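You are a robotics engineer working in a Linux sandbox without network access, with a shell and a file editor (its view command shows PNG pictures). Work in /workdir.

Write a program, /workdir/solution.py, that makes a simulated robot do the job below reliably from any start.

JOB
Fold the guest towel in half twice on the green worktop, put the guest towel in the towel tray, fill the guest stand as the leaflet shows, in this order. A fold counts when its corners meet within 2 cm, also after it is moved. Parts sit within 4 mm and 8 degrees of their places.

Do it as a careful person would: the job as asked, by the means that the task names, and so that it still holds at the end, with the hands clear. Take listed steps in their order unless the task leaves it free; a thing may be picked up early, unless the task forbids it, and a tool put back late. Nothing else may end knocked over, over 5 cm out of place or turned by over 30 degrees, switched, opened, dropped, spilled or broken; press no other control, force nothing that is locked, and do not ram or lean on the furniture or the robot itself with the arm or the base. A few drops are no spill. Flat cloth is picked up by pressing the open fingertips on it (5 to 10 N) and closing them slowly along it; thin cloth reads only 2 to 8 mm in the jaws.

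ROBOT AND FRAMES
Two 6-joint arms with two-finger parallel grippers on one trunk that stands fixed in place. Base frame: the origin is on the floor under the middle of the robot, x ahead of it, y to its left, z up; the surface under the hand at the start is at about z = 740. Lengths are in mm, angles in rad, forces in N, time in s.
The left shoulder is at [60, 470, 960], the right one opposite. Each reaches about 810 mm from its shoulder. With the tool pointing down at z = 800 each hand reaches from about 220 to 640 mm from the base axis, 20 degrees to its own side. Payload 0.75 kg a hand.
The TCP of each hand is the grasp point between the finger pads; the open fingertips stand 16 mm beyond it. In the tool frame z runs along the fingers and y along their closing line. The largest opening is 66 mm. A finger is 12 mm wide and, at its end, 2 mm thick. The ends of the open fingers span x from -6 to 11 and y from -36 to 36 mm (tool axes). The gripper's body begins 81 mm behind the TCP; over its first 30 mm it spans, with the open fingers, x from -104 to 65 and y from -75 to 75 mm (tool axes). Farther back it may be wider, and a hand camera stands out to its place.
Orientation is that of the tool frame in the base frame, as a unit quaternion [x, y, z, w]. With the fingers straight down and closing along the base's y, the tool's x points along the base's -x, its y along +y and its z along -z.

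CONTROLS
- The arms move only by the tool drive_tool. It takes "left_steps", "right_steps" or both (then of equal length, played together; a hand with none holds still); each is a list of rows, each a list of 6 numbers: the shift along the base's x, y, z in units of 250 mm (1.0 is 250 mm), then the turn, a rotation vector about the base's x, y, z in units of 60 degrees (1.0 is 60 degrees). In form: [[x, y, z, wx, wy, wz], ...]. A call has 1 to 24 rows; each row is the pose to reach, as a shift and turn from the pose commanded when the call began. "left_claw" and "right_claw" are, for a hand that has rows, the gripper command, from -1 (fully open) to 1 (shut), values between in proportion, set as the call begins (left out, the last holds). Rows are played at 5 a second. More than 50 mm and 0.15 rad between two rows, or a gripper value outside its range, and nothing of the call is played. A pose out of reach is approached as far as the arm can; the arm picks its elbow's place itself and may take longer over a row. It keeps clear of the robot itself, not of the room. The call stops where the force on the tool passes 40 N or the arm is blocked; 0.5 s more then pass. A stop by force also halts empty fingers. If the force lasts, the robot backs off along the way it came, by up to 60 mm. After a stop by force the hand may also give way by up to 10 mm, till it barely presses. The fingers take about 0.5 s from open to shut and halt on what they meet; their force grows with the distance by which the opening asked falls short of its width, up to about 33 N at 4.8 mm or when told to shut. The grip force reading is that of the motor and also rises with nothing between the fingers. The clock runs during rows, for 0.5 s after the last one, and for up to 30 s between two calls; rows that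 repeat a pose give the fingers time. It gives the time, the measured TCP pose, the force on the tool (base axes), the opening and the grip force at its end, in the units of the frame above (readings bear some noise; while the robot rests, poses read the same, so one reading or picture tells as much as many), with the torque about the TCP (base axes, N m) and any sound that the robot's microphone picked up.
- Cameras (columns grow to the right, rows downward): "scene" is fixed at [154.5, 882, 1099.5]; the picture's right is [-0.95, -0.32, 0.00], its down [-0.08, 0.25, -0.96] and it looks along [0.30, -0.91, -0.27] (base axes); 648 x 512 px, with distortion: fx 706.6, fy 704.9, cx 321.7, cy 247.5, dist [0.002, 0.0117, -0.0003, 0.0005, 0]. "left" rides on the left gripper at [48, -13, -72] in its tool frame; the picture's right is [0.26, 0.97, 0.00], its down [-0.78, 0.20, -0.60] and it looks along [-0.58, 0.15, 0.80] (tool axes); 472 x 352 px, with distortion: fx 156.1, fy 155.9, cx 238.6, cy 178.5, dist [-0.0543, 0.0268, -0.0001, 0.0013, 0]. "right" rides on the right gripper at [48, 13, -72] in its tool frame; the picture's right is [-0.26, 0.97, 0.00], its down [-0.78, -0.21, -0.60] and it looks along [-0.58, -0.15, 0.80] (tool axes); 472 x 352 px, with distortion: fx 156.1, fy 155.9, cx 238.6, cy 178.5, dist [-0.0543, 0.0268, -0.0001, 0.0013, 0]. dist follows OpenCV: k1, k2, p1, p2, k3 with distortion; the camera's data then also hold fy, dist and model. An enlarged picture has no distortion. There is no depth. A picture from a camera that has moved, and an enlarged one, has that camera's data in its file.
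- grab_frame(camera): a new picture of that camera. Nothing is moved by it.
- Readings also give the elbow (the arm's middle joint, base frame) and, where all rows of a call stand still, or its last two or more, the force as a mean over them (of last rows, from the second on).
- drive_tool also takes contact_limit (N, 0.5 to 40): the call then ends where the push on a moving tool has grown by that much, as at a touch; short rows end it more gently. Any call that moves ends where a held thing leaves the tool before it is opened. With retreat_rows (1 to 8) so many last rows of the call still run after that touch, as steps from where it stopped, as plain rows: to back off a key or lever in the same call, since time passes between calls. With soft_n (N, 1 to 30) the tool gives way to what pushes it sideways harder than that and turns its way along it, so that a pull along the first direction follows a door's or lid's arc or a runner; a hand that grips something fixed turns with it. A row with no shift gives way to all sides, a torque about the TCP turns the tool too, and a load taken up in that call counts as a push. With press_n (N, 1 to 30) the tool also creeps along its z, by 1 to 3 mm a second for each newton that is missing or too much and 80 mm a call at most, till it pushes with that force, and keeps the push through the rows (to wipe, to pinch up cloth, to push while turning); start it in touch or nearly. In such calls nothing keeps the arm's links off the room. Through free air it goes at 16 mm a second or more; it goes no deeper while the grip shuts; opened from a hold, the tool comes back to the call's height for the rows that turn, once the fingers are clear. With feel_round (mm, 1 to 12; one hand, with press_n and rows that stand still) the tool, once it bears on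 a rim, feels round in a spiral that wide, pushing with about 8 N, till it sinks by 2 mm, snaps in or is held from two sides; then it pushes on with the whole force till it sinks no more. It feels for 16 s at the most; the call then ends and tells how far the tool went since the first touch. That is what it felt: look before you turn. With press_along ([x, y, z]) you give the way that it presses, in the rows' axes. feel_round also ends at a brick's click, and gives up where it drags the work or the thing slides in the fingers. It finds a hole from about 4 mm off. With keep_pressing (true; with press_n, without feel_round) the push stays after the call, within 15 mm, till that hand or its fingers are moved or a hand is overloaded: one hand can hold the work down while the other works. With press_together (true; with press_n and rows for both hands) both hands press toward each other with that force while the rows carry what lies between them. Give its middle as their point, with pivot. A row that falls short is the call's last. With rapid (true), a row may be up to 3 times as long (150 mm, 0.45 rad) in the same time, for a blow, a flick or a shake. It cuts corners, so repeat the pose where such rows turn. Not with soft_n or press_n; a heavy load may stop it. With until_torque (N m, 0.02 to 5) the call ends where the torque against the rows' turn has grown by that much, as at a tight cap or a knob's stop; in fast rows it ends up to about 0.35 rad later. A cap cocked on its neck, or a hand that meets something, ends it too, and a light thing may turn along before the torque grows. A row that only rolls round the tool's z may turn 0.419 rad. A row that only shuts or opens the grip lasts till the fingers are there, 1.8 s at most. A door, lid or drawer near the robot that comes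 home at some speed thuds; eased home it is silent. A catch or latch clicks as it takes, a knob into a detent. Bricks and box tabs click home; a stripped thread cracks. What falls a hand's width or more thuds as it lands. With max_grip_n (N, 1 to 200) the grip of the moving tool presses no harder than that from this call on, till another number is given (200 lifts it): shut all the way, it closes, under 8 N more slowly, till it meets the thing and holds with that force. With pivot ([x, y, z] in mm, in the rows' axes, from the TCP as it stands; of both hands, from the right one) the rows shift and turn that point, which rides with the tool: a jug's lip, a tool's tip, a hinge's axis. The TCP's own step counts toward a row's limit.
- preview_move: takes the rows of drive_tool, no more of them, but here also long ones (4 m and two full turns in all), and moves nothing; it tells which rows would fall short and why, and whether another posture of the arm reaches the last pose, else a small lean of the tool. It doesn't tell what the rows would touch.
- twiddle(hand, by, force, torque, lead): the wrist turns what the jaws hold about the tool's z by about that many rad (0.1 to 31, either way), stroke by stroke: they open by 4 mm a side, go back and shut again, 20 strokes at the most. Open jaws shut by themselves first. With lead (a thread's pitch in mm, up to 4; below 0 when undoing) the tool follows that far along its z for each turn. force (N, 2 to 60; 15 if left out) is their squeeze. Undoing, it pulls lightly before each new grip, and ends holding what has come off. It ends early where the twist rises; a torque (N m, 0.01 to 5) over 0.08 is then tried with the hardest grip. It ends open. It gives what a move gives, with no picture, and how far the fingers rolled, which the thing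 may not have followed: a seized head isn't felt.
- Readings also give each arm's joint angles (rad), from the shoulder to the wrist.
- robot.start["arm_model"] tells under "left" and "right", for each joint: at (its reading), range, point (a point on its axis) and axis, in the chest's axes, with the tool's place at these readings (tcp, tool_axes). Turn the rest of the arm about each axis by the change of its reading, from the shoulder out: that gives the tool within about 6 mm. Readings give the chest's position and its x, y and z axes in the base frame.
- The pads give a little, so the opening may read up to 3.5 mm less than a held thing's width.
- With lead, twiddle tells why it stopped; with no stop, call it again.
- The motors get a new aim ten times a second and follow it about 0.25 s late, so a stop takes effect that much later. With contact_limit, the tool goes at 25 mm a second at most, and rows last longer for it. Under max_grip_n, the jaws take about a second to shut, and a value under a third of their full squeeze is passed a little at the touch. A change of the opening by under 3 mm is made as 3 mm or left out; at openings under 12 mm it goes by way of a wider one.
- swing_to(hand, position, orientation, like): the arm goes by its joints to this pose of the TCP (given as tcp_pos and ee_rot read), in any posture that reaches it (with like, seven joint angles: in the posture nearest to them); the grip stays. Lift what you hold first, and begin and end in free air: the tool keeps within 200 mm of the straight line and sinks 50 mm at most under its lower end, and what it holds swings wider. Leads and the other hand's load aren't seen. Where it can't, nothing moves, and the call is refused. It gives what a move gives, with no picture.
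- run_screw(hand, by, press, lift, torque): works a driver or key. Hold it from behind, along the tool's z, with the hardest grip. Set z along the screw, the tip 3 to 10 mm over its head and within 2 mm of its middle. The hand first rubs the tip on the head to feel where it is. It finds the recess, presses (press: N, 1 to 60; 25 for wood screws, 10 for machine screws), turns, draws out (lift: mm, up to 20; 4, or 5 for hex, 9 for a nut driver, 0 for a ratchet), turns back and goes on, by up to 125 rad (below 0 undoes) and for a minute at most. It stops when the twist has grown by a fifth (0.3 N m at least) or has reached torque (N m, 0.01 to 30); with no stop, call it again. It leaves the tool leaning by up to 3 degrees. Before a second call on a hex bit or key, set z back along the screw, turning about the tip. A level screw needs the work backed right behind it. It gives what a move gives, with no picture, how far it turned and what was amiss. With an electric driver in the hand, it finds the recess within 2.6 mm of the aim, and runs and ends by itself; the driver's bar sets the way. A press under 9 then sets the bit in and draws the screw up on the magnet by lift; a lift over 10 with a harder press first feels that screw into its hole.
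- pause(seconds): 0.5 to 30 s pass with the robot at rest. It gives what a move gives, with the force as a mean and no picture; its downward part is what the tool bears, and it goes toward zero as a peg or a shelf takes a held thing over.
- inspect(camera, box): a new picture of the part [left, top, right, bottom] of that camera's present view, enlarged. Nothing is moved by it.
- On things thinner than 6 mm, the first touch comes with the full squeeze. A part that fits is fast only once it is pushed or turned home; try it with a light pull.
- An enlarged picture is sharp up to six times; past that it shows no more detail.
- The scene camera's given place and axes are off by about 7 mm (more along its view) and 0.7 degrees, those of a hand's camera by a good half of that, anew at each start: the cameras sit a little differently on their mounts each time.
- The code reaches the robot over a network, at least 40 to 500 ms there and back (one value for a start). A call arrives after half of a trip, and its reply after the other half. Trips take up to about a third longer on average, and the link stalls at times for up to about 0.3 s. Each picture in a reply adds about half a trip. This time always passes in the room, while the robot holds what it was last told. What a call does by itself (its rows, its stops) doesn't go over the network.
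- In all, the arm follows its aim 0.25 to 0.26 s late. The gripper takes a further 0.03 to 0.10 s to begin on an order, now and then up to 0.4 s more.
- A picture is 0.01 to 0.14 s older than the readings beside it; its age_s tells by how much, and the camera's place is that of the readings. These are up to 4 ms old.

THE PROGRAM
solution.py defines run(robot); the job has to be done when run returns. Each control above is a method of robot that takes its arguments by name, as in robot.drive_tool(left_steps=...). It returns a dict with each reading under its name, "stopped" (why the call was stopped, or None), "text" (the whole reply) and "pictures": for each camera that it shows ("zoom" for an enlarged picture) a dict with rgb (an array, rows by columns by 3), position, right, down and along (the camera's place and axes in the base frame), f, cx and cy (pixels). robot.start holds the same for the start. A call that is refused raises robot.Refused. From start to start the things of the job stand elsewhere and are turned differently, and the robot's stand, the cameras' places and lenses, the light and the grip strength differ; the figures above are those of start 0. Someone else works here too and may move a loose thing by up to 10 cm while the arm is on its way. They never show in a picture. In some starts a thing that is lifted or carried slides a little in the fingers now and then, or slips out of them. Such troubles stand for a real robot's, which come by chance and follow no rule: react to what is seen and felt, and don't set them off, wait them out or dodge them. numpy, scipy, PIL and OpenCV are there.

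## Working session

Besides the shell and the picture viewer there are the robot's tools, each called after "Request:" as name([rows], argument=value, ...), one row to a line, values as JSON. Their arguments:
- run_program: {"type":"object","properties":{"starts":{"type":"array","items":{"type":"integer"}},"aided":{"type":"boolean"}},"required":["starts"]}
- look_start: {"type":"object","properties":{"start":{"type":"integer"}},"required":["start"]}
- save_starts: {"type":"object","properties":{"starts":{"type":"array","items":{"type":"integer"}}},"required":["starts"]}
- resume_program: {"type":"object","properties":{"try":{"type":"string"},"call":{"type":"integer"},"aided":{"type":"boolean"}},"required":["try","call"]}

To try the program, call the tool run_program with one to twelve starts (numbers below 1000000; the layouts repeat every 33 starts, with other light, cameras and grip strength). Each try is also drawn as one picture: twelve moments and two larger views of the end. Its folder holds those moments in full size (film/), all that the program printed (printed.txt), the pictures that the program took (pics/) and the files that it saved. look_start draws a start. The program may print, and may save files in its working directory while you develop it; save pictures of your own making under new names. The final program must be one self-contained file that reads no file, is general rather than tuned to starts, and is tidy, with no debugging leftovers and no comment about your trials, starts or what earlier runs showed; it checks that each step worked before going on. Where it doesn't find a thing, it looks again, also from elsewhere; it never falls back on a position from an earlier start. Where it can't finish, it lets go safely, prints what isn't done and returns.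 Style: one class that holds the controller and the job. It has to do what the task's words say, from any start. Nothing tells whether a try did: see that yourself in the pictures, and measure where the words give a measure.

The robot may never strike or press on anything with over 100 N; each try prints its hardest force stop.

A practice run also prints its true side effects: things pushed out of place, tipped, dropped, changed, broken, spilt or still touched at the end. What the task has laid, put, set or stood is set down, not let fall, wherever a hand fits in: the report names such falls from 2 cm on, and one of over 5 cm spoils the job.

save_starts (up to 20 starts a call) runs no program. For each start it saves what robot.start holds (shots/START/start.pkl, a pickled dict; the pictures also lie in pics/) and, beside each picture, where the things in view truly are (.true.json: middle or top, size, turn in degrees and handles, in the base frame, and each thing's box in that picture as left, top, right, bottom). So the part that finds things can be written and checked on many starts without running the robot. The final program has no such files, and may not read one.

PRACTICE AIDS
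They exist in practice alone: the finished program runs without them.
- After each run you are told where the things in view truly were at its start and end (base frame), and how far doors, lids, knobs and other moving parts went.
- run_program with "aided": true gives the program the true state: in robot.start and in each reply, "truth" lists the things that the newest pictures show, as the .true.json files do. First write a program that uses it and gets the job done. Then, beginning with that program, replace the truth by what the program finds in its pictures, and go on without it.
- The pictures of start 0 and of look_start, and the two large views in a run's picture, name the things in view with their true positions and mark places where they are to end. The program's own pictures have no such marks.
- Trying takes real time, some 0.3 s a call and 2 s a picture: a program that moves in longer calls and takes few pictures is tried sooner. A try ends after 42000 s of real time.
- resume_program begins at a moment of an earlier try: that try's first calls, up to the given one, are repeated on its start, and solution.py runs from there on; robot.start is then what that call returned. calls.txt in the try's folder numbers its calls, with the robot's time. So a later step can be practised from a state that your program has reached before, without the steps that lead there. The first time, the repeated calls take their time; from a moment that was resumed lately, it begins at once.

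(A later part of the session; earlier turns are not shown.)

```bash
cd /workdir/src; cat 50_parts.py 70_job.py
```

```text
    # ------------------------------------------------------------------ planning the parts' moves

    def place_now(self, thing):
        support = next(iter(self.held), thing.seat[0] if thing.base > TABLE else None)
        return Bag(pos=self.place_of(thing)[0], yaw=self.estimate[thing.slots[2]], on=support)

    def seat_of(self, thing):
        support = self.things[thing.seat[0]]
        pos, rot = self.place_of(support)
        if support.turns and rot[0, 1] < 0:
            rot = rot @ turn(UP * np.pi)
        return Bag(pos=pos + rot @ thing.seat[1:], yaw=bearing(rot[:, 0]), on=support.name)

    @staticmethod
    def holding_pose(thing, pos, yaw, tilt):
        rot = tool_axes(yaw, tilt)
        return pos + UP * thing.pinch[0] + (thing.pinch[1] - TIP) * rot[:, 2], rot

    def grips(self, hand, thing, place, side, opening, tilts, seated=()):
        """For each tilt, the merit and the yaw of the best way to hold the thing at this place."""
        outward = self.outward(hand, place.pos)
        turns = np.arange(-1.8, 1.81, 0.2)
        if thing.turns:
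            turns = wrap(place.yaw + np.pi / 2 * (side + np.array([-1] if thing.lying else [-1, 1])) - outward)
        poses = [[self.holding_pose(thing, place.pos, outward + yaw, tilt) for yaw in turns] for tilt in tilts]
        pos, rot = (np.array([[pose[k] for pose in row] for row in poses]) for k in (0, 1))
        able = (np.abs(turns) < 2.2) & self.reaches(hand, pos, rot) & self.reaches(hand, pos + 70 * UP, rot)
        able &= np.abs(self.wrist_bend(hand, pos, rot) - 1.1) < 0.9
        merit = np.full(able.shape, -np.inf)
        if able.any():
            gap = self.hand_clearance(pos[able], rot[able], opening, (thing.name, place.on), seated)
            merit[able] = np.where(gap > 0, 12 * (1 - np.exp(-np.maximum(gap, 0) / 7)), gap - 20)
        end_on = (tilts < 0.2) * (thing.glossy and place.on is not None)
        merit -= 1.2 * np.abs(turns) ** 1.5 + (5 * np.abs(tilts - 0.35) + 12 * end_on)[:, None]
        return merit.max(1), outward + turns[merit.argmax(1)]

    def plan_move(self, thing, start, goal, seated=()):
        """The best way for one hand to take the thing from one place to another. A merit under -10 rules it out."""
        best, held = Bag(merit=-np.inf), self.held.get(start.on)
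        tilts = np.array([held.tilt + held.slip[3]]) if held else TILTS
        for hand in [start.on] if held else HANDS:
            if max(length(place.pos - self.arms[hand].shoulder) for place in (start, goal)) > 760:
                continue
            for side in [held.side] if held else (0, 2) if thing.lying else range(1 + thing.turns):
                width = 2 * thing.size[side % 2]
                leaving, end_yaws = taking, yaws = self.grips(hand, thing, goal, side, min(width + 10, OPEN), tilts, seated)
                if not held:
                    taking, yaws = self.grips(hand, thing, start, side, min(width + 20, OPEN), tilts, seated)
                merit = np.minimum(taking, leaving) + 0.1 * (taking + leaving) - 2 * (side % 2)
                k = merit.argmax()
                if merit[k] > best.merit:
                    best = Bag(merit=merit[k], hand=hand, width=width, tilt=tilts[k], yaw=yaws[k], end_yaw=end_yaws[k],
                               side=side, start=start, goal=goal)
        return best

    def plan_righting(self, thing, start):
        """The best grip on a fallen part with the wrist toward its top, so that the hand can stand it up."""
        plans, width = [], 2 * thing.size[0]
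        for hand in HANDS:
            for side in (0, 2):
                tilts = (STEEP + thing.fall - np.pi / 2) * (1 - side)
                merits, yaws = self.grips(hand, thing, start, side, min(width + 20, OPEN), tilts)
                plans += [Bag(merit=merit, hand=hand, width=width, tilt=tilt, yaw=yaw, side=side, start=start, goal=None)
                          for merit, yaw, tilt in zip(merits + 10 * (STEEP - 0.5), yaws, tilts)]
        return max(plans, key=lambda plan: plan.merit)

    def plan_detour(self, thing, allowed=None):
        """A move to a free spot, if it can be, one from which the thing gets to its seat in one more move."""
        def onward(spot):
            if thing.lying:
                return max(self.plan_righting(thing, spot).merit, -30)
            earlier = PARTS[:PARTS.index(thing.name)]
            merit = self.plan_move(thing, spot, seat, earlier).merit
            if merit < -8 and self.plan_move(thing, spot, spot, earlier).merit < -3:
                return -np.inf
            return max(merit, -8 if allowed else -30)

        start, seat = self.place_now(thing), self.seat_of(thing)
        if seat.on != "stand":
            vessel = self.seat_of(self.things[seat.on])
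            seat.pos = vessel.pos + thing.seat[1:]
        spots = np.dstack([MAP_POINTS, np.full(MAP_SHAPE, TABLE + 8)])[::8, ::8]
        room = np.minimum(self.clearance(spots, [thing.name]), self.ground.margin[::8, ::8] + 15)
        room = np.minimum(room, ndimage.distance_transform_edt(~self.ground.towel[::8, ::8]) * 8 * CELL) - thing.size[1]
        near = {hand: length(spots[..., :2] - self.arms[hand].shoulder[:2]) for hand in HANDS}
        takers = [hand for hand in HANDS if length((start.pos - self.arms[hand].shoulder)[:2]) < 715]
        usable = (room > 22) & (self.ground.margin[::8, ::8] > 45) & (length(spots - start.pos) > 40)
        usable &= np.any([(near[hand] < 670) & (near[hand] > 210) for hand in takers], 0) & (length(spots[..., :2]) > 250)
        if allowed is not None:
            usable &= allowed(spots, thing)
        cost = (0.5 * np.abs(np.minimum(room, 75) - 42) + 0.01 * length(spots - start.pos) + 40 * (near["left"] > 660)
                + 0.15 * np.maximum(np.minimum(*near.values()) - 580, 0) + 0.6 * np.maximum(40 - room, 0)
                + 0.4 * np.maximum(300 - spots[..., 0], 0))
        cost[~usable] = np.inf
        best = Bag(merit=-np.inf, worth=-np.inf)
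        for _ in range(14):
            if not np.isfinite(cost.min()) or best.worth > 5 - 0.2 * cost.min():
                break
            index = np.unravel_index(cost.argmin(), cost.shape)
            for yaw in np.arange(0, 6.2, 0.7) if thing.lying else seat.yaw + np.array([0, -1, 1] if thing.turns else [0]):
                spot = Bag(pos=at(spots[index], TABLE), yaw=yaw, on=None)
                plan = self.plan_move(thing, start, spot)
                if plan.merit > -10:
                    plan.worth = min(plan.merit, onward(spot)) - 0.2 * cost.min()
                    best = max(best, plan, key=lambda option: option.worth)
            cost[length(spots - spots[index]) < 45] = np.inf
        return best

    # ------------------------------------------------------------------ moving the parts

    def find_again(self, hand, thing):
        """Looks at the thing from here, and from higher up if it has gone. Returns how far its top lay from its place."""
        def top():
            pos, rot = self.place_of(thing)
            return pos + rot @ thing.pieces[-1][-32:].mean(0)

        before, here = top(), self.pose(hand)
        view = self.look(hand, THINGS)
        if thing.name not in view.seen and (thing.pockets or not (thing.known and self.shows(view, thing))):
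            self.lose(thing)
            self.travel({hand: self.viewpoint(hand, before, 220)})
            self.look(hand, THINGS)
            if not (thing.pockets and thing.known):
                raise Trouble(f"the {thing.name} wasn't where it had been")
            self.travel({hand: here})
        return length(top() - before)

    def pick(self, thing, plan):
        hand, opening = plan.hand, min(plan.width + 20, OPEN)

        def pose(lift):
            place = self.place_now(thing)
            yaw = plan.yaw + thing.turns * wrap(place.yaw - plan.start.yaw, np.pi)
            return self.holding_pose(thing, place.pos + UP * lift, yaw, plan.tilt)

        self.rest(*[other for other in HANDS if other != hand])
        self.travel({hand: pose(TABLE + 115 - thing.base - thing.pinch[0])}, grip={hand: opening}, max_grip_n=PART_GRIP)
        if plan.start.on is None and self.find_again(hand, thing) > 8:
            raise Trouble(f"the {thing.name} has been moved")
        above = thing.size[2] - thing.pinch[0] + thing.pinch[1] + 14
        self.follow({hand: [pose(above)]}, hold=2)
        if plan.start.on is None and self.find_again(hand, thing) > 6:
            raise Trouble(f"the {thing.name} has been moved")
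        self.settle({hand: pose(above - 4)}, 2.5, 2)
        self.follow({hand: [pose(4)]}, pace=12, hold=1)
        self.settle({hand: pose(0)}, 1.0, 3)
        self.stay([hand], 5, grip=0)
        if not -4.5 < self.width(hand) - plan.width < 3:
            raise Trouble(f"the fingers missed the {thing.name}")
        pos, rot = self.pose(hand)
        held = Bag(thing=thing, side=plan.side, tilt=np.arctan2(-rot[2, 0], -rot[2, 2]), yaw=np.pi / 2 * (1 - plan.side),
                   pinch=(self.place_of(thing)[0] + UP * thing.pinch[0] - pos) @ rot * [1, 0, 1], width=self.width(hand),
                   slip=np.zeros(5), misses=0)
        if plan.goal is None:
            held.tilt, held.side, held.misses = held.tilt - thing.fall * (1 - plan.side), 0, len(ASIDE)
            self.set_shape(thing, 0.0)
        held.pos, held.rot = self.held_pose(held, held.slip)
        self.held[hand] = held
        thing.known = thing.seated = False

    def carrying_pose(self, hand, place, yaw, lift):
        """The tool's pose that holds the part upright over a place, however it sits in the fingers."""
        held = self.held[hand]
        if held.thing.turns:
            yaw += wrap(place.yaw - held.yaw - yaw, np.pi)
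        rot = tool_axes(yaw, held.tilt + held.slip[3])
        return place.pos + UP * lift - rot @ held.pos, rot

    def check_hold(self, plan):
        held = self.held[plan.hand]
        if abs(self.width(plan.hand) - held.width) > 8:
            raise Trouble(f"the {held.thing.name} slipped out")
        if abs(held.tilt + held.slip[3] - plan.tilt) > 0.1:
            raise Trouble(f"the {held.thing.name} has turned in the fingers")

    def put(self, thing, plan):
        hand, seating, beyond = plan.hand, plan.goal.on is not None, thing.pinch[0]

        def place():
            return self.seat_of(thing) if seating else plan.goal

        def pose(lift, aside=0.0):
            pos, rot = self.carrying_pose(hand, place(), plan.end_yaw, lift)
            return pos + aside, rot

        def lift_now():
            pos, rot = self.pose(hand)
            return (pos + rot @ self.held[hand].pos - place().pos)[2]

        self.travel({hand: pose(TABLE + 108 - plan.goal.pos[2])}, pace=35)
        self.check_hold(plan)
        if seating and self.find_again(hand, self.things["stand"]) > 12:
            raise Trouble("the stand has been moved")
        if not seating:
            self.look(hand, THINGS)
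            if self.clearance(plan.goal.pos + 8 * UP) < thing.size[1] + 10:
                raise Trouble("the spot is no longer free")
        rim = self.things[plan.goal.on].size[2] - thing.seat[3] if seating else 0
        for attempt in range(self.held[hand].misses if seating else 0, len(ASIDE)):
            aside = heading(plan.end_yaw) * thing.lead + heading(plan.end_yaw + 2.4 * attempt) * ASIDE[attempt]
            self.check_hold(plan)
            self.follow({hand: [pose(rim + 14)]}, pace=20, hold=2)
            self.look(hand)
            self.check_hold(plan)
            self.settle({hand: pose(rim + 6, aside)}, 1.5, 2, beyond)
            if seating:
                self.look(hand)
                self.check_hold(plan)
                self.settle({hand: pose(rim + 3, aside)}, 0.6, 4, beyond)
            self.follow({hand: [self.nudged(hand, *pose(max(rim - 7, 1), aside), beyond)]}, pace=3, hold=1)
            if not seating or lift_now() < rim - 3:
                self.stay([hand], 5 if seating else 3, press_n=5 if seating else 2, press_along=[0, 0, -1])
            print("   sunk", lift_now().round(1))  # DEBUG
            if not seating or lift_now() < 0.37 * rim:
                return self.release(hand, place())
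            self.held[hand].misses += 1
        raise Trouble(f"the {thing.name} doesn't go into its place")

    def release(self, hand, place):
        """Lets go, and looks whether the part sits where it should."""
        held = self.held.pop(hand)
        thing, (pos, rot) = held.thing, self.pose(hand)
        self.assume(thing, Bag(pos=at(pos + rot @ held.pos, place.pos[2]), yaw=bearing(rot @ held.rot[:, 0])), 2.0)
        thing.seated, thing.upset = place.on is not None, thing.lying
        self.stay([hand], 3, grip=min(held.width + 12, OPEN))
        self.move(hand, pos + UP * 10, at(pos, TABLE + 125), rot=rot, pace=20, hold=2)
        view = self.look(hand)
        if thing.seated and not self.sits(view, thing):
            self.follow({hand: [self.within_reach(hand, at(pos + 25 * rot[:, 0], TABLE + 160), rot)]}, hold=2)
            view = self.look(hand)
            if not self.sits(view, thing):
                self.unseat(view, thing)
                raise Trouble(f"the {thing.name} doesn't sit in its place")

    def sits(self, view, thing):
        seen_at = self.place_of(thing)[0]
        self.reseat()
        print("   put", thing.name in view.seen, (seen_at - self.place_of(thing)[0]).round(1))  # DEBUG
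        there = thing.name in view.seen or thing.seat[0] == "stand" and self.shows(view, thing)
        return there and length(seen_at - self.place_of(thing)[0]) < 3.5

    def unseat(self, view, thing):
        """Notes that the part sits crooked on its place, or has gone from it."""
        seat = self.seat_of(thing)
        self.assume(thing, Bag(pos=seat.pos + 4 * UP, yaw=seat.yaw), 1.0)
        thing.seated = False
        if not self.shows(view, thing):
            self.lose(thing)

    def back_off(self):
        """Takes the hands up after a mishap, with the part if it is still held."""
        for hand in HANDS:
            if hand in self.held and abs(self.width(hand) - self.held[hand].width) > 8:
                self.lose(self.held.pop(hand).thing)
            pos, rot = self.pose(hand)
            if hand not in self.held and self.width(hand) < OPEN - 4:
                self.stay([hand], 3, grip=min(self.width(hand) + 12, OPEN))
            if pos[2] < TABLE + 120:
                self.follow({hand: [self.steerable(hand, at(pos, TABLE + 140), rot)]}, pace=20)
        self.reseat()

    def bring(self, thing, done, choose):
        """Moves a part by the plans that `choose` gives until `done`, starting afresh after each mishap."""
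        for _ in range(15):
            self.search(self.things["stand"])
            if not self.held:
                self.search(thing)
                if done() and not thing.lying:
                    return
            plan = self.plan_righting(thing, self.place_now(thing)) if thing.lying else choose()
            if thing.lying and (self.held or plan.merit < -5):
                plan = self.plan_detour(thing)
            if plan.merit < -10:
                raise Trouble(f"there is no way to move the {thing.name}")
            print("PLAN", self.state["clock"], thing.name, plan.hand, round(plan.merit, 1), plan.tilt.round(2), plan.goal.on if plan.goal else "UP", thing.lying)  # DEBUG
            try:
                if not self.held:
                    self.pick(thing, plan)
                if plan.goal:
                    self.put(thing, plan)
                    thing.moves += 1
                    self.rest(*[hand for hand in HANDS if self.contorted(hand)])
            except Trouble as trouble:
                print("Trying again:", trouble)
                self.back_off()
        raise Trouble(f"the {thing.name} doesn't get to its place")

    def make_room(self, thing):
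        """Sets aside the neighbours that leave the fingers no room round a part."""
        def gap(other):
            return length((self.place_of(other)[0] - middle)[:2])

        def plan(other):
            return self.plan_detour(other, lambda spots, _: length(spots - middle) > 150)

        self.search(thing)
        middle = self.place_of(thing)[0]
        for other in sorted(map(self.things.get, PARTS), key=gap):
            if gap(other) > 130 or self.plan_detour(thing).merit > -10:
                return
            if other.known and not other.seated and plan(other).merit > -10:
                self.bring(other, lambda: gap(other) > 130, lambda: plan(other))

    def seat_part(self, thing):
        def choose():
            plan = self.plan_move(thing, self.place_now(thing), self.seat_of(thing))
            if any(held.misses == len(ASIDE) for held in self.held.values()):
                return self.plan_detour(thing)
            if plan.merit < (-10 if thing.moves or self.held else 0):
                detour = self.plan_detour(thing)
                return detour if detour.worth > plan.merit - 3 else plan
            return plan

        if not thing.seated:
            thing.moves = 0
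            self.make_room(thing)
            self.bring(thing, lambda: thing.seated, choose)

    # ------------------------------------------------------------------ the job

    def get_ready(self):
        self.calibrate_fingers()
        self.survey()

    def do_towel(self):
        """Opens the towel out, however it lies, folds it twice and lays it in the tray."""
        self.search(self.things["tray"])
        self.bench = self.choose_bench()
        self.benches.append(self.bench)
        self.clear_bench()
        print("CYCLE {}", fmt(self.bench))  # DEBUG
        self.stow(self.second_fold(self.first_fold(self.open_out())))

    def fill_stand(self):
        """Seats the parts in the leaflet's order, then looks whether they are all still there."""
        parts = [self.things[name] for name in PARTS]
        for thing in parts:
            self.seat_part(thing)
        stand = self.place_of(self.things["stand"])[0]
        hand = "left" if stand[1] > 0 else "right"
        doubtful = [thing for thing in parts if all(other.seat[0] != thing.name for other in parts)]
        self.rest(OTHER[hand])
        for height, yaw in ((200, 0), (160, 0.7), (160, -0.7)):
            self.travel({hand: self.viewpoint(hand, stand, height, self.outward(hand, stand) + yaw)}, grip={hand: OPEN})
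            view = self.look(hand, ["stand"])
            self.reseat()
            doubtful = [thing for thing in doubtful if thing.name not in view.seen and not self.shows(view, thing)]
            print("FINAL", len(self.robot.log), [thing.name for thing in doubtful])  # DEBUG
            if not doubtful:
                return self.rest(*HANDS)
        for thing in doubtful:
            self.unseat(view, thing)
        raise Trouble(f"the {doubtful[0].name} isn't in its place")

    def free_hands(self):
        """Sets down whatever the hands hold, and takes them out of the way."""
        for held in list(self.held.values()):
            self.bring(held.thing, lambda: True, lambda: self.plan_detour(held.thing))
        self.let_towel_down()
        self.rest(*HANDS)

    def persist(self, step, tries):
        """Whether a step could be done. After each mishap it starts over, with free hands and a fresh look round."""
        for attempt in range(tries):
            try:
                if attempt:
                    self.free_hands()
                    self.survey()
                step()
                return True
            except Trouble as trouble:
                print("TROUBLE", len(self.robot.log), end=" ")  # DEBUG
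                print("Mishap:", trouble)
        return False

    def run(self):
        steps = [(self.get_ready, 3, "finding the things"),
                 (self.do_towel, TOWEL_TRIES, "folding the towel and putting it in the tray"),
                 (self.fill_stand, 5, "filling the stand")]
        while steps and self.persist(*steps[0][:2]):
            steps.pop(0)
        if steps:
            self.persist(self.free_hands, 3)
        print("Not done: " + "; ".join(name for _, _, name in steps) if steps else "The job is done.")
```

```bash
cd /workdir/dev; grep -n "grab\|inspect" ../runs/076_start218/calls.txt | awk -F: '$1>436 && $1<475' | cut -c1-120; sed -n '/PLAN/,$p' ../runs/076_start213/out.txt | grep -v "^[0-9]* t[0-9]" | tail -62 | cut -c1-160
```

```text
443:443 704.0 s grab_frame
444:444 705.1 s grab_frame
446:446 708.7 s grab_frame
447:447 709.5 s grab_frame
449:449 713.2 s grab_frame
450:450 714.0 s grab_frame
452:452 717.0 s grab_frame
453:453 717.6 s grab_frame
455:455 721.7 s grab_frame
456:456 722.4 s grab_frame
458:458 726.7 s grab_frame
459:459 727.6 s grab_frame
461:461 731.7 s grab_frame
462:462 732.7 s grab_frame
463:463 733.4 s grab_frame
465:465 736.7 s grab_frame
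466:466 737.4 s grab_frame
468:468 741.3 s grab_frame
469:469 742.1 s grab_frame
471:471 745.4 s grab_frame
472:472 746.4 s grab_frame
474:474 750.0 s grab_frame
PLAN 420.3 yellow miniature left 11.4 0.33 stand False
   sunk 0.6
   put True [0.7 0.1 0. ]
PLAN 454.2 red miniature left 11.2 0.33 stand False
   sunk 0.2
   put True [0.8 0.3 0. ]
PLAN 492.4 purple miniature left 11.0 0.33 stand False
   sunk 2.5
   put True [-0.4 -0.1  0. ]
PLAN 522.5 soap left 11.4 0.22 stand False
   sunk 0.4
   put True [ 0.3 -0.3  0. ]
PLAN 556.3 tumbler left 14.1 0.33 stand False
   sunk 0.6
   put True [ 1.3 -0.1  0. ]
PLAN 584.8 cotton pot left 12.9 0.33 stand False
Trying again: the stand wasn't where it had been
PLAN 631.7 cotton pot left 13.0 0.33 stand False
   sunk 3.5
   put True [ 0.9 -0.5  0. ]
PLAN 652.7 tumbler cover left 13.7 0.33 tumbler False
   sunk 8.1
Trying again: the tumbler cover has turned in the fingers
PLAN 685.9 tumbler cover left 13.4 0.49 tumbler False
   sunk 0.7
   put True [0.6 0.3 0. ]
PLAN 700.9 pot lid left 13.3 0.33 cotton pot False
Trying again: the pot lid wasn't where it had been
PLAN 714.0 pot lid left 11.1 0.44 cotton pot False
Trying again: the stand wasn't where it had been
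PLAN 767.8 pot lid left 13.0 0.44 cotton pot False
   sunk 5.8
Trying again: the pot lid has turned in the fingers
PLAN 788.2 pot lid left 10.4 0.69 cotton pot False
   sunk 9.2
Trying again: the pot lid has turned in the fingers
PLAN 804.6 pot lid left 11.5 0.58 cotton pot False
   sunk 9.6
   sunk 10.4
Trying again: the pot lid has turned in the fingers
PLAN 829.5 pot lid left 10.4 0.69 cotton pot False
   sunk 9.5
   sunk 9.9
   sunk 11.2
Trying again: the pot lid has turned in the fingers
PLAN 863.3 pot lid left 9.3 0.8 cotton pot False
   sunk 9.6
   sunk 11.0
   sunk 10.2
Trying again: the pot lid doesn't go into its place
PLAN 897.5 pot lid left -2.2 0.87 None False
   sunk 1.5
PLAN 912.3 pot lid left 13.5 0.33 cotton pot False
   sunk 5.0
Trying again: the pot lid has turned in the fingers
PLAN 946.8 pot lid left 11.2 0.61 cotton pot False
   sunk 0.1
   put True [0.9 0.2 0. ]
FINAL 630 ['pot lid']
FINAL 632 []
The job is done.
[633 t973 r3276] end
```

```bash
cd /workdir/src; cat 20_vision.py 30_survey.py | cut -c1-170 | head -c 29500
```

```text
    # ------------------------------------------------------------------ pictures

    def picture(self, camera, box=None):
        if box is None:
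            return self.develop(camera, self.call("grab_frame", camera=camera)["pictures"][camera])
        return self.develop(camera, self.call("inspect", camera=camera, box=[int(v) for v in box])["pictures"]["zoom"])

    def develop(self, camera, picture):
        """A picture without distortion, its colours named, with what places its camera."""
        focal = np.array([picture["f"], picture.get("fy", picture["f"])])
        view = Bag(camera=camera, focal=focal, centre=np.array([picture["cx"], picture["cy"]]), jitter=np.zeros(6),
                   told_pos=np.array(picture["position"], float), seen=set(),
                   told_rot=turn(rotvec(np.array([picture[axis] for axis in ("right", "down", "along")]))))
        rgb = picture["rgb"].astype(np.float32)
        if "dist" in picture:
            matrix = np.array([[focal[0], 0, view.centre[0]], [0, focal[1], view.centre[1]], [0, 0, 1]])
            rgb = cv2.undistort(rgb, matrix, np.array(picture["dist"], float))
        light = np.log(cv2.GaussianBlur(rgb, (0, 0), 0.8) + 3)
        tone = np.dstack([light[..., 0] - light[..., 1], light[..., 2] - light[..., 1], light.mean(2)])
        green = self.worktop_green(view, tone)
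        view.tone = tone - green
        view.labels = self.name_colours(view.tone)
        red, mid, blue = np.exp(light - np.r_[green[0], 0, green[1]] - green[2]).astype(np.float32).transpose(2, 0, 1)
        view.mix = np.dstack([red - mid, blue - mid, (red + mid + blue) / 3])
        view.lever = np.zeros((6, len(self.estimate)))
        if camera in HANDS:
            view.joints = self.joints(camera)
            view.pivot, view.tool, jac = self.chain(camera, view.joints)
            view.told_pos += view.tool @ self.arms[camera].mount
            view.lever[:, CAMERA_SLOTS[camera]] = self.error_model(view.tool, jac)
        else:
            view.pivot = view.told_pos
            view.lever[:, CAMERA_SLOTS[camera]] = np.eye(6)
        return self.aim(view)

    def aim(self, view, estimate=None):
        error = view.lever @ (self.estimate if estimate is None else estimate) + view.jitter
        spin = turn(error[3:])
        view.rot, view.pos = view.told_rot @ spin.T, view.pivot + error[:3] + spin @ (view.told_pos - view.pivot)
        return view

    def worktop_green(self, view, tone):
        """The worktop's tone in this picture. At first it is the commonest one in front of the robot."""
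        if view.camera not in self.green:
            told = Bag(pos=view.told_pos, rot=view.told_rot, focal=view.focal, centre=view.centre)
            grid = np.stack(np.meshgrid(np.arange(300, 620, 12.0), np.arange(-400, 400, 12.0), TABLE), -1)[:, :, 0]
            tones = sample(tone, project(told, grid)).reshape(-1, 3)
            tones = tones[tones[:, 2] > 3.9]
            self.green[view.camera] = tones[(length(tones[:, None, :2] - tones[:, :2]) < 0.04).sum(1).argmax()]
        tones, green = tone[::3, ::3].reshape(-1, 3), self.green[view.camera]
        for reach in (0.7, 0.5, 0.5):
            alike = (np.abs(tones - green) < (0.05, 0.05, reach)).all(1)
            if alike.mean() > 0.04:
                green = np.median(tones[alike], 0)
        return green

    @staticmethod
    def name_colours(tone):
        hue = tone[..., :2]
        gaps = []
        for first, last in np.array(list(COLOURS.values()), np.float32):
            along = np.clip((hue - first) @ (last - first) / ((last - first) ** 2).sum(), 0, 1)
            gaps.append(((hue - first - along[..., None] * (last - first)) ** 2).sum(-1))
        labels = np.argmin(gaps, 0).astype(np.uint8)
        limit = np.select([labels == LABEL["pale"], labels == LABEL["green"]], [-0.42, -0.95], -1.5)
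        dark = tone[..., 2] < limit
        labels[dark] = LABEL["dark"]
        patches, _ = ndimage.label(cv2.morphologyEx(dark.astype(np.uint8), cv2.MORPH_OPEN, np.ones((4, 4))))
        rim = np.unique(np.r_[patches[1], patches[-2], patches[:, 1], patches[:, -2]])
        labels[grow(np.isin(patches, rim[rim > 0]), 1.5)] = LABEL["hidden"]
        return labels

    @staticmethod
    def from_above(view, z=TABLE):
        """The picture's colour labels on the map, as if all lay at height z."""
        ground = np.c_[view.rot[:, :2] * CELL, view.rot @ (at(MAP_CORNER, z) - view.pos)]
        seen = np.indices(MAP_SHAPE).transpose(1, 2, 0) @ ground[:, :2].T + ground[:, 2]
        pixels = seen[..., :2] / np.maximum(seen[..., 2:], 1e-3) * view.focal + view.centre
        return sample(view.labels, np.clip(pixels, -9, 9000), outside=LABEL["hidden"])

    def find_mount(self, hand, sightings):
        """Where the hand's camera really sits, from the fingertips' corners at several openings."""
        rays, offsets = [], []
        for view, opening in sightings:
            rot, pos = view.told_rot @ view.tool, (view.told_pos - view.pivot) @ view.tool
            told = Bag(rot=rot, pos=pos, focal=view.focal, centre=view.centre)
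            rows, columns = np.nonzero(grow(view.labels == LABEL["hidden"], 3) & (view.tone[..., 2] < -0.75))
            pixels = np.c_[columns, rows]
            for side in (-1, 1):
                corner = np.array([6.0, side * (opening / 2 + 0.3), TIP])
                outward = np.array([-0.6 * side, -0.8])
                near = pixels[length(pixels - project(told, corner)) < 0.11 * view.focal[0]]
                if len(near):
                    pixel = near[np.argmax(near @ outward)] + 0.5 * outward
                    ray = unit(np.r_[(pixel - view.centre) / view.focal, 1.0] @ rot)
                    rays.append(np.eye(3) - np.outer(ray, ray))
                    offsets.append(rays[-1] @ (corner - pos))
        shift, trust = np.zeros(3), np.ones(len(rays))
        for scale in (4, 2, 1, 0.7, 0.7):
            shift = np.linalg.solve(np.tensordot(trust, rays, 1) + 0.003 * np.eye(3), trust @ offsets)
            trust = 1 / (1 + (length(rays @ shift - offsets) / scale) ** 2) ** 2
        self.arms[hand].mount += shift
        for view, _ in sightings:
            view.told_pos += view.tool @ shift
        return trust.sum() > 0.55 * 2 * len(sightings)

    # ------------------------------------------------------------------ finding things

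    @staticmethod
    def set_shape(thing, fall):
        """Takes the thing to stand upright, or to have fallen by this angle toward its own y."""
        form = THINGS[thing.name]
        thing.fall, thing.lying, thing.turns = fall, fall > 0, fall > 0 or "turns" in form
        thing.pieces, thing.pinch = form["pieces"], form.get("pinch")
        if thing.lying:
            pieces = [(piece - UP * thing.pinch[0]) @ turn([fall, 0, 0]) for piece in thing.pieces]
            height = -np.vstack(pieces)[:, 2].min()
            thing.pieces, thing.pinch = [piece + UP * height for piece in pieces], (height + 1, 6)
        thing.size = np.abs(np.vstack(thing.pieces)).max(0) + 0.4

    def place_of(self, thing, estimate=None):
        x, y, yaw = (self.estimate if estimate is None else estimate)[thing.slots]
        return np.array([x, y, thing.base]), turn(UP * yaw)

    def assume(self, thing, place, doubt):
        self.estimate[thing.slots] = *place.pos[:2], place.yaw
        self.spread[thing.slots], self.spread[:, thing.slots] = 0, 0
        self.spread[thing.slots, thing.slots] = np.square([doubt, doubt, doubt / 40])
        thing.base, thing.known = place.pos[2], True

    @staticmethod
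    def lose(thing):
        """Notes that a thing has to be looked for, and that a tall one may have fallen over."""
        thing.known, thing.base, thing.upset = False, TABLE, thing.lying or thing.size[2] > 60

    def reseat(self):
        """Takes the parts in the stand to be where the stand has them."""
        for thing in self.things.values():
            if thing.seated:
                self.assume(thing, self.seat_of(thing), 1.5)

    def shows(self, view, thing):
        """Whether the picture has the thing's colours where it is thought to be."""
        pos, rot = self.place_of(thing)
        labels = view.labels[paint(view.labels.shape, [project(view, pos + piece @ rot.T) for piece in thing.pieces])]
        own, alike = (np.isin(labels, [LABEL[name] for name in names]).sum()
                      for names in (thing.colours, thing.colours + thing.trim + thing.blends + thing.load))
        return min(own / 0.2, alike / 0.65) >= (labels != LABEL["hidden"]).sum() - 20

    @staticmethod
    def match(view, above, thing, guess, yaws):
        """Slides the thing's outline over the map near a guess. Returns its best score and place."""
        def worth(*values):
            table = np.full(len(LABEL), values[0], np.float32)
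            for names, value in zip((thing.trim + thing.blends + thing.load, thing.colours, ["green"], ["hidden"]), values[1:]):
                table[[LABEL[name] for name in names]] = value
            return table

        best = (-1.0, None)
        for yaw in yaws:
            shadows = [to_cells(on_level(view, project(view, at(guess, thing.base) + piece @ turn(UP * yaw).T), TABLE))
                       for piece in thing.pieces]
            low = np.vstack(shadows).min(0).astype(int) - 6
            size = np.vstack(shadows).max(0).astype(int) + 7 - low
            if size.max() > 260:
                break
            inside = paint(size, [(shadow - low)[:, ::-1] for shadow in shadows])
            around = grow(inside, 5) & ~grow(inside, 1)
            slack = 8 + size.max() // 5
            window = sample(above, (np.indices(size + 2 * slack).T + low - slack)[..., ::-1], outside=LABEL["hidden"]).T
            scores = sum(cv2.matchTemplate(table[window], (mask * share / mask.sum()).astype(np.float32), cv2.TM_CCORR)
                         for table, mask, share in ((worth(-0.3, 0.5, 1, -1, 0), inside, 0.65),
                                                    (worth(0, -0.1, -1, 1, 0), around, 0.35)))
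            cell = np.array(np.unravel_index(scores.argmax(), scores.shape))
            if scores.max() > best[0]:
                shrink = 1 - (thing.base + thing.size[2] / 2 - TABLE) / (view.pos[2] - TABLE)
                best = (scores.max(), np.r_[guess[:2] + (cell - slack) * CELL * shrink, yaw])
        return best

    def spot(self, view, above, thing):
        """The best match of a thing among the patches of its colour."""
        mask = np.isin(above, [LABEL[name] for name in thing.colours]).astype(np.uint8)
        mask = cv2.morphologyEx(mask, cv2.MORPH_OPEN, np.ones((3, 3)))
        _, _, stats, middles = cv2.connectedComponentsWithStats(mask)
        points = np.vstack(thing.pieces)
        width, depth, height = np.ptp(points, axis=0)
        best = (-1.0, None)
        for area, middle in zip(stats[1:, 4] * CELL ** 2, from_cells(middles[1:, ::-1])):
            rise = (thing.base + height / 2 - TABLE) / (view.pos[2] - TABLE)
            slope = length(middle - view.pos[:2]) / (view.pos[2] - TABLE)
            expected = (width * depth + width * height * slope) / (1 - rise) ** 2
            if rise > 0.7 or slope > 3.5 or not 0.15 < area / expected < 2.5:
                continue
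            guess = middle + (view.pos[:2] - middle) * rise
            found = self.match(view, above, thing, guess, np.arange(-np.pi, np.pi * thing.lying, 0.2) if thing.turns else [0.0])
            if found[0] > 0.3:
                yaws = found[1][2] + np.arange(-0.12, 0.13, 0.04) if thing.turns else np.zeros(1)
                yaws = np.r_[yaws, yaws + np.pi] if thing.lying else yaws
                best = max(best, self.match(view, above, thing, found[1], yaws), key=lambda pair: pair[0])
        return best

    def spot_any_way(self, view, above, thing):
        """Spots a thing and, if it may have fallen over, tells whether it stands, lies or leans on the stand or tray."""
        def possible(place, fall):
            top, foot = self.clearance(at(place, TABLE + 8) + np.outer((25, -40), heading(place[2] + np.pi / 2)), PARTS + ["towel"])
            return {np.pi / 2: min(top, foot) > -5, LEANING[0]: top < 3, LEANING[1]: foot < 3}[fall]

        before, found = thing.fall, {}
        for fall in (0.0, np.pi / 2, *LEANING) if thing.upset else [before]:
            self.set_shape(thing, fall)
            score, place = self.spot(view, above, thing)
            found[fall] = (score, place) if score > 0 and (not thing.lying or possible(place, fall)) else (-1.0, None)
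        fall = max(found, key=lambda angle: found[angle][0])
        thing.upset and print("   either", len(self.robot.log), thing.name, round(before, 2), fmt(list(found.values())))  # DEBUG
        if found[fall][0] <= max(found[before][0] + 0.05 * thing.known, 0.66):
            fall = before
        self.set_shape(thing, fall)
        thing.known = thing.known and fall == before
        return found[fall]

    @staticmethod
    def edges(view, thing, pos, rot, reach, cover, lenience=0.0):
        """Searches across the thing's outline for its edges in the picture.

        Returns the outline's points in the thing's frame, their normals in the picture, the pixels of their
        edges, which of them are rims of pockets, and the share of the visible outline that was found.
        """
        pieces = thing.pieces
        if thing.seated and thing.seat[0] == "stand":
            pieces = [np.c_[piece[:, :2], np.maximum(piece[:, 2], STAND_TOP - POCKET_FLOOR)] for piece in pieces]
        hulls = [project(view, pos + piece @ rot.T) for piece in pieces]
        points, normals, pocket = [], [], []
        for i, piece in enumerate(pieces + thing.pockets):
            pixels = project(view, pos + piece @ rot.T)
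            order = cv2.convexHull(pixels.astype(np.float32), returnPoints=False)[:, 0]
            order = np.r_[order, order[0]]
            sides = np.diff(pixels[order], axis=0)
            way = np.r_[0, np.cumsum(length(sides) + 1e-9)]
            stops = np.linspace(0, way[-1], int(np.clip(way[-1] / 3, 12, 40 if i else 90)), endpoint=False)
            local = np.stack([np.interp(stops, way, column) for column in piece[order].T], 1)
            outward = unit(sides[np.searchsorted(way, stops, "right") - 1] @ [[0, -1], [1, 0]])
            if i < len(hulls) > 1:
                beside = project(view, pos + local @ rot.T) + outward
                clear = ~sample(paint(view.labels.shape, hulls[:i] + hulls[i + 1:]).astype(np.uint8), beside[None])[0]\
                    .astype(bool)
                local, outward = local[clear], outward[clear]
            points.append(local), normals.append(outward), pocket.append(np.full(len(local), i >= len(hulls)))
        points, normals, pocket = np.vstack(points), np.vstack(normals), np.concatenate(pocket)
        pixels = project(view, pos + points @ rot.T)
        steps = np.arange(-reach - 3, reach + 3.1, 0.5)
        lines = pixels[:, None] + steps[:, None] * normals[:, None]
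        mix, labels = sample(view.mix, lines, True), sample(view.labels, lines, outside=LABEL["hidden"])
        blocked = labels == LABEL["hidden"]
        if cover is not None:
            blocked |= sample(cover.astype(np.uint8), lines) > 0
        own = np.isin(labels, [LABEL[name] for name in thing.colours + thing.trim])
        alike = own | np.isin(labels, [LABEL[name] for name in thing.blends])
        change = (mix[:, 8:-4] - mix[:, 4:-8]) / (mix[..., 2].mean(1) + 0.05)[:, None, None]
        strength = np.where(pocket[:, None], 0.6 * change[..., 2], length(change * [1, 1, 0.35]))
        free = ~(blocked[:, :-12] | blocked[:, 6:-6] | blocked[:, 12:])
        peaks = (strength == ndimage.maximum_filter1d(strength, 3, axis=1)) & alike[:, 1:-11] & free
        peaks[:, [0, -1]] = False
        worth = strength * peaks * np.where(own[:, 11:-1] == pocket[:, None], 1, lenience)
        best = (worth * (1 - 0.5 * (steps[6:-6] / reach) ** 2)).argmax(1).clip(1, len(steps) - 14)
        before, peak, after = (strength[np.arange(len(best)), best + k] for k in (-1, 0, 1))
        found = worth[np.arange(len(best)), best] > 0.045
        offset = steps[6:-6][best] + 0.25 * (after - before) / np.maximum(2 * peak - before - after, 1e-6)
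        return Bag(points=points[found], normals=normals[found], pocket=pocket[found],
                   pixels=(pixels + offset[:, None] * normals)[found],
                   share=found.sum() / max(free[:, len(steps) // 2 - 6].sum(), 1))

    @staticmethod
    def edge_misses(view, edges, pos, rot):
        """How far the edges lie outside the outline in mm, and how that falls as its points shift."""
        points = pos + edges.points @ rot.T
        seen = (points - view.pos) @ view.rot.T
        scale = np.maximum(seen[:, 2], 5.0) / view.focal[0]
        misses = ((edges.pixels - project(view, points)) * edges.normals).sum(1) * scale
        slopes = np.c_[edges.normals, -(edges.normals * seen[:, :2]).sum(1) / np.maximum(seen[:, 2], 5.0)] @ view.rot
        return points, misses, slopes, np.hypot(0.35 * scale, 0.25)

    def study(self, view, search=()):
        """Fits the things' outlines in a picture, and so corrects their places and the camera's."""
        self.reseat()
        above = self.from_above(self.aim(view))
        size = len(self.estimate)
        prior = np.r_[self.estimate, np.zeros(6)]
        spread = np.zeros((size + 6, size + 6))
        spread[:size, :size] = self.spread
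        spread[size:, size:] = np.diag(np.square([.3, .3, .3, .001, .001, .001])) * (view.camera in HANDS or 0.01)
        if view.camera in HANDS:
            arm, joints = self.arms[view.camera], CAMERA_SLOTS[view.camera][:6]
            if arm.looked_from is not None:
                spread[joints, joints] += 0.003 ** 2 * min(length(view.joints - arm.looked_from), 1.5)
            arm.looked_from = view.joints
        spotted = self.spot_all(view, above, search)
        for name, place in spotted.items():
            thing = self.things[name]
            if not thing.known:
                prior[thing.slots] = place
                spread[thing.slots], spread[:, thing.slots] = 0, 0
                spread[thing.slots, thing.slots] = 50 ** 2, 50 ** 2, 0.3 ** 2
            elif thing.turns:
                place[2] = prior[thing.slots[2]] + wrap(place[2] - prior[thing.slots[2]], np.pi * (1 + thing.lying))
        things = [thing for thing in self.things.values() if thing.name in spotted or thing.known]
        state, jumps = prior.copy(), {name: 20.0 for name in spotted}
        for stage, reach in enumerate((3.5, 3.0, 2.0, 1.5)):
            places = {thing.name: self.place_of(thing, state) for thing in things}
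            if stage == 0:
                places.update({name: (at(p, self.things[name].base), turn(UP * p[2])) for name, p in spotted.items()})
            found = self.all_edges(view, [t for t in things if stage > 1 or t.name in spotted], places, reach)
            for k in range(6 if stage == 0 else 3):
                state, after = self.adjust(view, found, state, prior, spread, jumps, 0 if stage + k < 4 else 1)
        self.estimate, self.spread = state[:size], after[:size, :size]
        for name, edges in found.items():
            if edges.fit > 0.5:
                self.things[name].known = True
                view.seen.add(name)
        view.fitted = found  # DEBUG
        return view

    def spot_all(self, view, above, names):
        spotted = {}
        busy = [held.thing.name for held in self.held.values()]
        matches = {name: self.spot_any_way(view, above, self.things[name]) for name in names
                   if name not in busy and not self.things[name].seated}
        for name, (score, place) in sorted(matches.items(), key=lambda item: -item[1][0]):
            thing = self.things[name]
            near = place is not None and length(place[:2] - self.estimate[thing.slots[:2]]) < (130 if thing.load else 45)
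            near = near and thing.turns * abs(wrap(place[2] - self.estimate[thing.slots[2]], np.pi)) < 0.45
            needed = 0.5 if near else 0.75 if thing.known else 0.66
            if score > needed and all(length(place[:2] - other[:2]) > 22 for other in spotted.values()):
                spotted[name] = place
        return spotted

    def all_edges(self, view, things, places, reach):
        shadows = {name: [project(view, pos + piece @ rot.T) for piece in self.things[name].pieces]
                   for name, (pos, rot) in places.items() if (pos - view.pos) @ view.rot[2] > 60}
        found = {}
        for thing in things:
            if thing.name in shadows:
                pos, rot = places[thing.name]
                cover = paint(view.labels.shape, [shadow for name in shadows for shadow in shadows[name]
                                                  if name not in (thing.name, "stand", "tray")])
                pixel = view.focal[0] / length(pos - view.pos)
                edges = self.edges(view, thing, pos, rot, np.ceil(reach * np.clip(1.6 * pixel, 1, 3)), cover)
                if len(edges.points) >= 8 and edges.share > 0.4:
                    found[thing.name] = edges
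        return found

    def adjust(self, view, found, state, prior, spread, jumps, strict):
        """One Gauss-Newton step. A thing that disagrees with the rest is taken to have been moved."""
        size = len(self.estimate)
        spread, lever = spread.copy(), np.c_[view.lever, np.eye(6)]
        information, pull = np.zeros_like(spread), np.zeros(size + 6)
        for name, edges in found.items():
            thing = self.things[name]
            pos, rot = self.place_of(thing, state)
            points, misses, slopes, noise = self.edge_misses(view, edges, pos, rot)
            rows = -np.c_[slopes, np.cross(points - view.pivot - lever[:3] @ state, slopes)] @ lever
            rows[:, thing.slots] = np.c_[slopes[:, :2], np.cross(points - pos, slopes)[:, 2] * thing.turns]
            swell = np.c_[edges.pocket, ~edges.pocket] * noise[:, None]
            weights = min(1.0, (60 if thing.pockets else 14) / len(misses)) / noise ** 2
            if strict:
                close = 1 / (1 + ((misses - np.median(misses)) / noise / 2) ** 2) ** 2
                edges.fit = edges.share * (close > 0.25).mean()
                weights = weights * close
            weights = np.diag(weights) - (weights[:, None] * swell) @ np.linalg.solve(
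                swell.T @ (weights[:, None] * swell) + np.eye(2) / 2, swell.T * weights)
            information += rows.T @ weights @ rows
            pull += rows.T @ weights @ (misses + rows @ (state - prior))
            spread[thing.slots, thing.slots] += jumps.setdefault(name, 2.0) ** 2 * np.array([1, 1, 4e-4])
        gain = np.linalg.inv(np.eye(size + 6) + information @ spread)
        force = gain @ pull
        for name in found:
            jumps[name] = max(0.3 * jumps[name] ** 2 * length(force[self.things[name].slots] * [1, 1, 0.02]), 0.05)
        state = prior + spread @ force
        view.jitter = state[size:]
        self.aim(view, state[:size])
        after = spread @ gain
        return state, (after + after.T) / 2

    @staticmethod
    def held_pose(held, slip):
        """The part's pose in the tool frame, once it has slipped forward, sideways and up, and turned on the pads."""
        rot = turn([0, held.tilt + slip[3], 0]) @ np.diag([-1.0, 1.0, -1.0]) @ turn(UP * held.yaw)
        pinch = held.pinch + turn([0, held.tilt, 0]) @ (slip[:3] * [-1, 1, -1])
        return pinch - held.thing.pinch[0] * rot[:, 2], rot

    def fit_held(self, view, held):
        """Finds how the part sits between the fingers, and hides it in the picture."""
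        def outline(slipped):
            foot, frame = self.held_pose(held, slipped)
            return grow(paint(view.labels.shape, [project(inner, foot + piece @ frame.T) for piece in held.thing.pieces]), 2)

        inner = Bag(**{**vars(view), "pos": (view.told_pos - view.pivot) @ view.tool, "rot": view.told_rot @ view.tool})
        fingers = hand_shape(self.width(view.camera))[:FINGER_POINTS].reshape(2, -1, 3)
        cover = paint(view.labels.shape, [project(inner, finger[finger[:, 2] > -40]) for finger in fingers])
        if held.thing.colours == ["dark"]:
            inner.labels = np.where(view.labels == LABEL["hidden"], LABEL["dark"], view.labels).astype(np.uint8)
        doubt, axes = np.array([0.8, 0.5, 2, 0.015, 0.25]), turn([0, held.tilt, 0]) * [-1, 1, -1]
        own, fits = outline(held.slip) & (view.labels == LABEL[held.thing.colours[0]]) & held.thing.glossy, []
        for slide, swing in box_points((0, -7, 7), (0, -0.2, 0.2, -0.45, 0.45), 0)[:, :2]:
            slip = held.slip + [0, 0, slide, swing, 0]
            for reach in (7, 4, 2):
                edges = self.edges(inner, held.thing, *self.held_pose(held, slip), reach, cover, 0.6)
                for scale in (reach, reach / 2):
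                    pos, rot = self.held_pose(held, slip)
                    points, misses, slopes, noise = self.edge_misses(inner, edges, pos, rot)
                    swings = np.cross(points - pos - held.thing.pinch[0] * rot[:, 2], slopes)[:, 1]
                    rows, misses = np.c_[slopes @ axes, swings, np.ones(len(misses))], misses - slip[4]
                    close = 1 / (1 + (misses / noise / scale) ** 2) ** 2
                    weighted = rows.T * close / noise ** 2 * min(1, 20 / max(len(misses), 1))
                    firmness = 1 / (doubt ** 2 + 0.25 * slip ** 2)
                    slip = slip + np.linalg.solve(weighted @ rows + np.diag(firmness), weighted @ misses - slip * firmness)
            jump = length((slip - held.slip)[:4] * [1, 1, 1, 40])
            left_out = (own & ~outline(slip)).sum() / max(own.sum(), 1)
            fits.append((edges.share * np.sqrt(close).sum() / max(len(close), 12) - 0.005 * jump - 2 * left_out, slip, jump))
        score, slip, jump = max(fits, key=lambda fit: fit[0])
        held.debug = (slip, fits, 0, score)  # DEBUG
        if score > (0.58 if held.thing.glossy else min(0.25 + 0.025 * jump, 0.42)):
            held.slip = slip
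            held.pos, held.rot = self.held_pose(held, slip)
        view.labels[outline(held.slip)] = LABEL["hidden"]

    def look(self, hand, search=()):
        view = self.picture(hand)
        if hand in self.held:
            self.fit_held(view, self.held[hand])
        return self.study(view, search)

    # ------------------------------------------------------------------ looking round

    def calibrate_fingers(self):
        first = [self.develop(camera, picture) for camera, picture in self.robot.start["pictures"].items()]
        for _ in range(3):
            sightings = {hand: [] for hand in HANDS}
            for opening in (OPEN, 16):
                if abs(self.width("left") - opening) > 3:
                    self.stay(HANDS, 2, grip=opening)
                for hand in HANDS:
                    x, y = next(view.centre for view in first if view.camera == hand)
                    sightings[hand].append((self.picture(hand, (x - 82, y - 68, x + 76, y + 50)), self.width(hand)))
            if all([self.find_mount(hand, sightings[hand]) for hand in HANDS]):
                return
            self.follow({hand: [(self.pose(hand)[0] + [35, 0, 10], None)] for hand in HANDS}, hold=2)

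    def look_from(self, left, right):
        self.travel({hand: (np.array(pos, float), tool_axes(*angles)) for hand, (pos, *angles) in zip(HANDS, (left, right))},
                    grip={hand: OPEN for hand in HANDS if hand not in self.held})
        return [self.look(hand, THINGS) for hand in HANDS]

    def viewpoint(self, hand, point, height, yaw=None):
        """A pose from which the hand's camera has a point on the worktop well in view."""
        yaw = self.outward(hand, point) if yaw is None else yaw
        for tilt in np.arange(-0.3, 0.9, 0.04):
            pos = at(point, TABLE + height) - heading(yaw) * ((height + 70) * np.tan(tilt + 0.25) - 48)
            if (tilt > 0 or pos[0] < 270) and self.reaches(hand, pos, tool_axes(yaw, tilt)):
                break
        return pos, tool_axes(yaw, tilt)

    def survey(self):
        """Looks over the worktop from several sides, which also calibrates the arms."""
        self.rest(*HANDS)
        views = [self.look(camera, THINGS) for camera in ("scene", *HANDS)]
        for stations in SURVEY:
            views += self.look_from(*stations)
        for stations in FURTHER_LOOKS:
            if not all(thing.known for thing in self.things.values()):
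                views += self.look_from(*stations)
        if not self.things["stand"].known:
            raise Trouble("the stand isn't to be seen")
        self.map_ground(views)

    def search(self, thing):
        for stations in SURVEY[::-1] + FURTHER_LOOKS:
            if not thing.known:
                self.look_from(*stations)
        if not thing.known:
            raise Trouble(f"the {thing.name} isn't to be seen")

    def map_ground(self, views):
        """Maps the worktop, and the heights of what has no model: the towel and the leaning leaflet."""
        green, orange = np.zeros((2, *MAP_SHAPE), bool)
        for view in views:
            above = self.from_above(self.aim(view))
            near = length(MAP_POINTS - view.pos[:2]) < 2.6 * (view.pos[2] - TABLE)
            green |= ndimage.binary_opening(near & (above == LABEL["green"])
```

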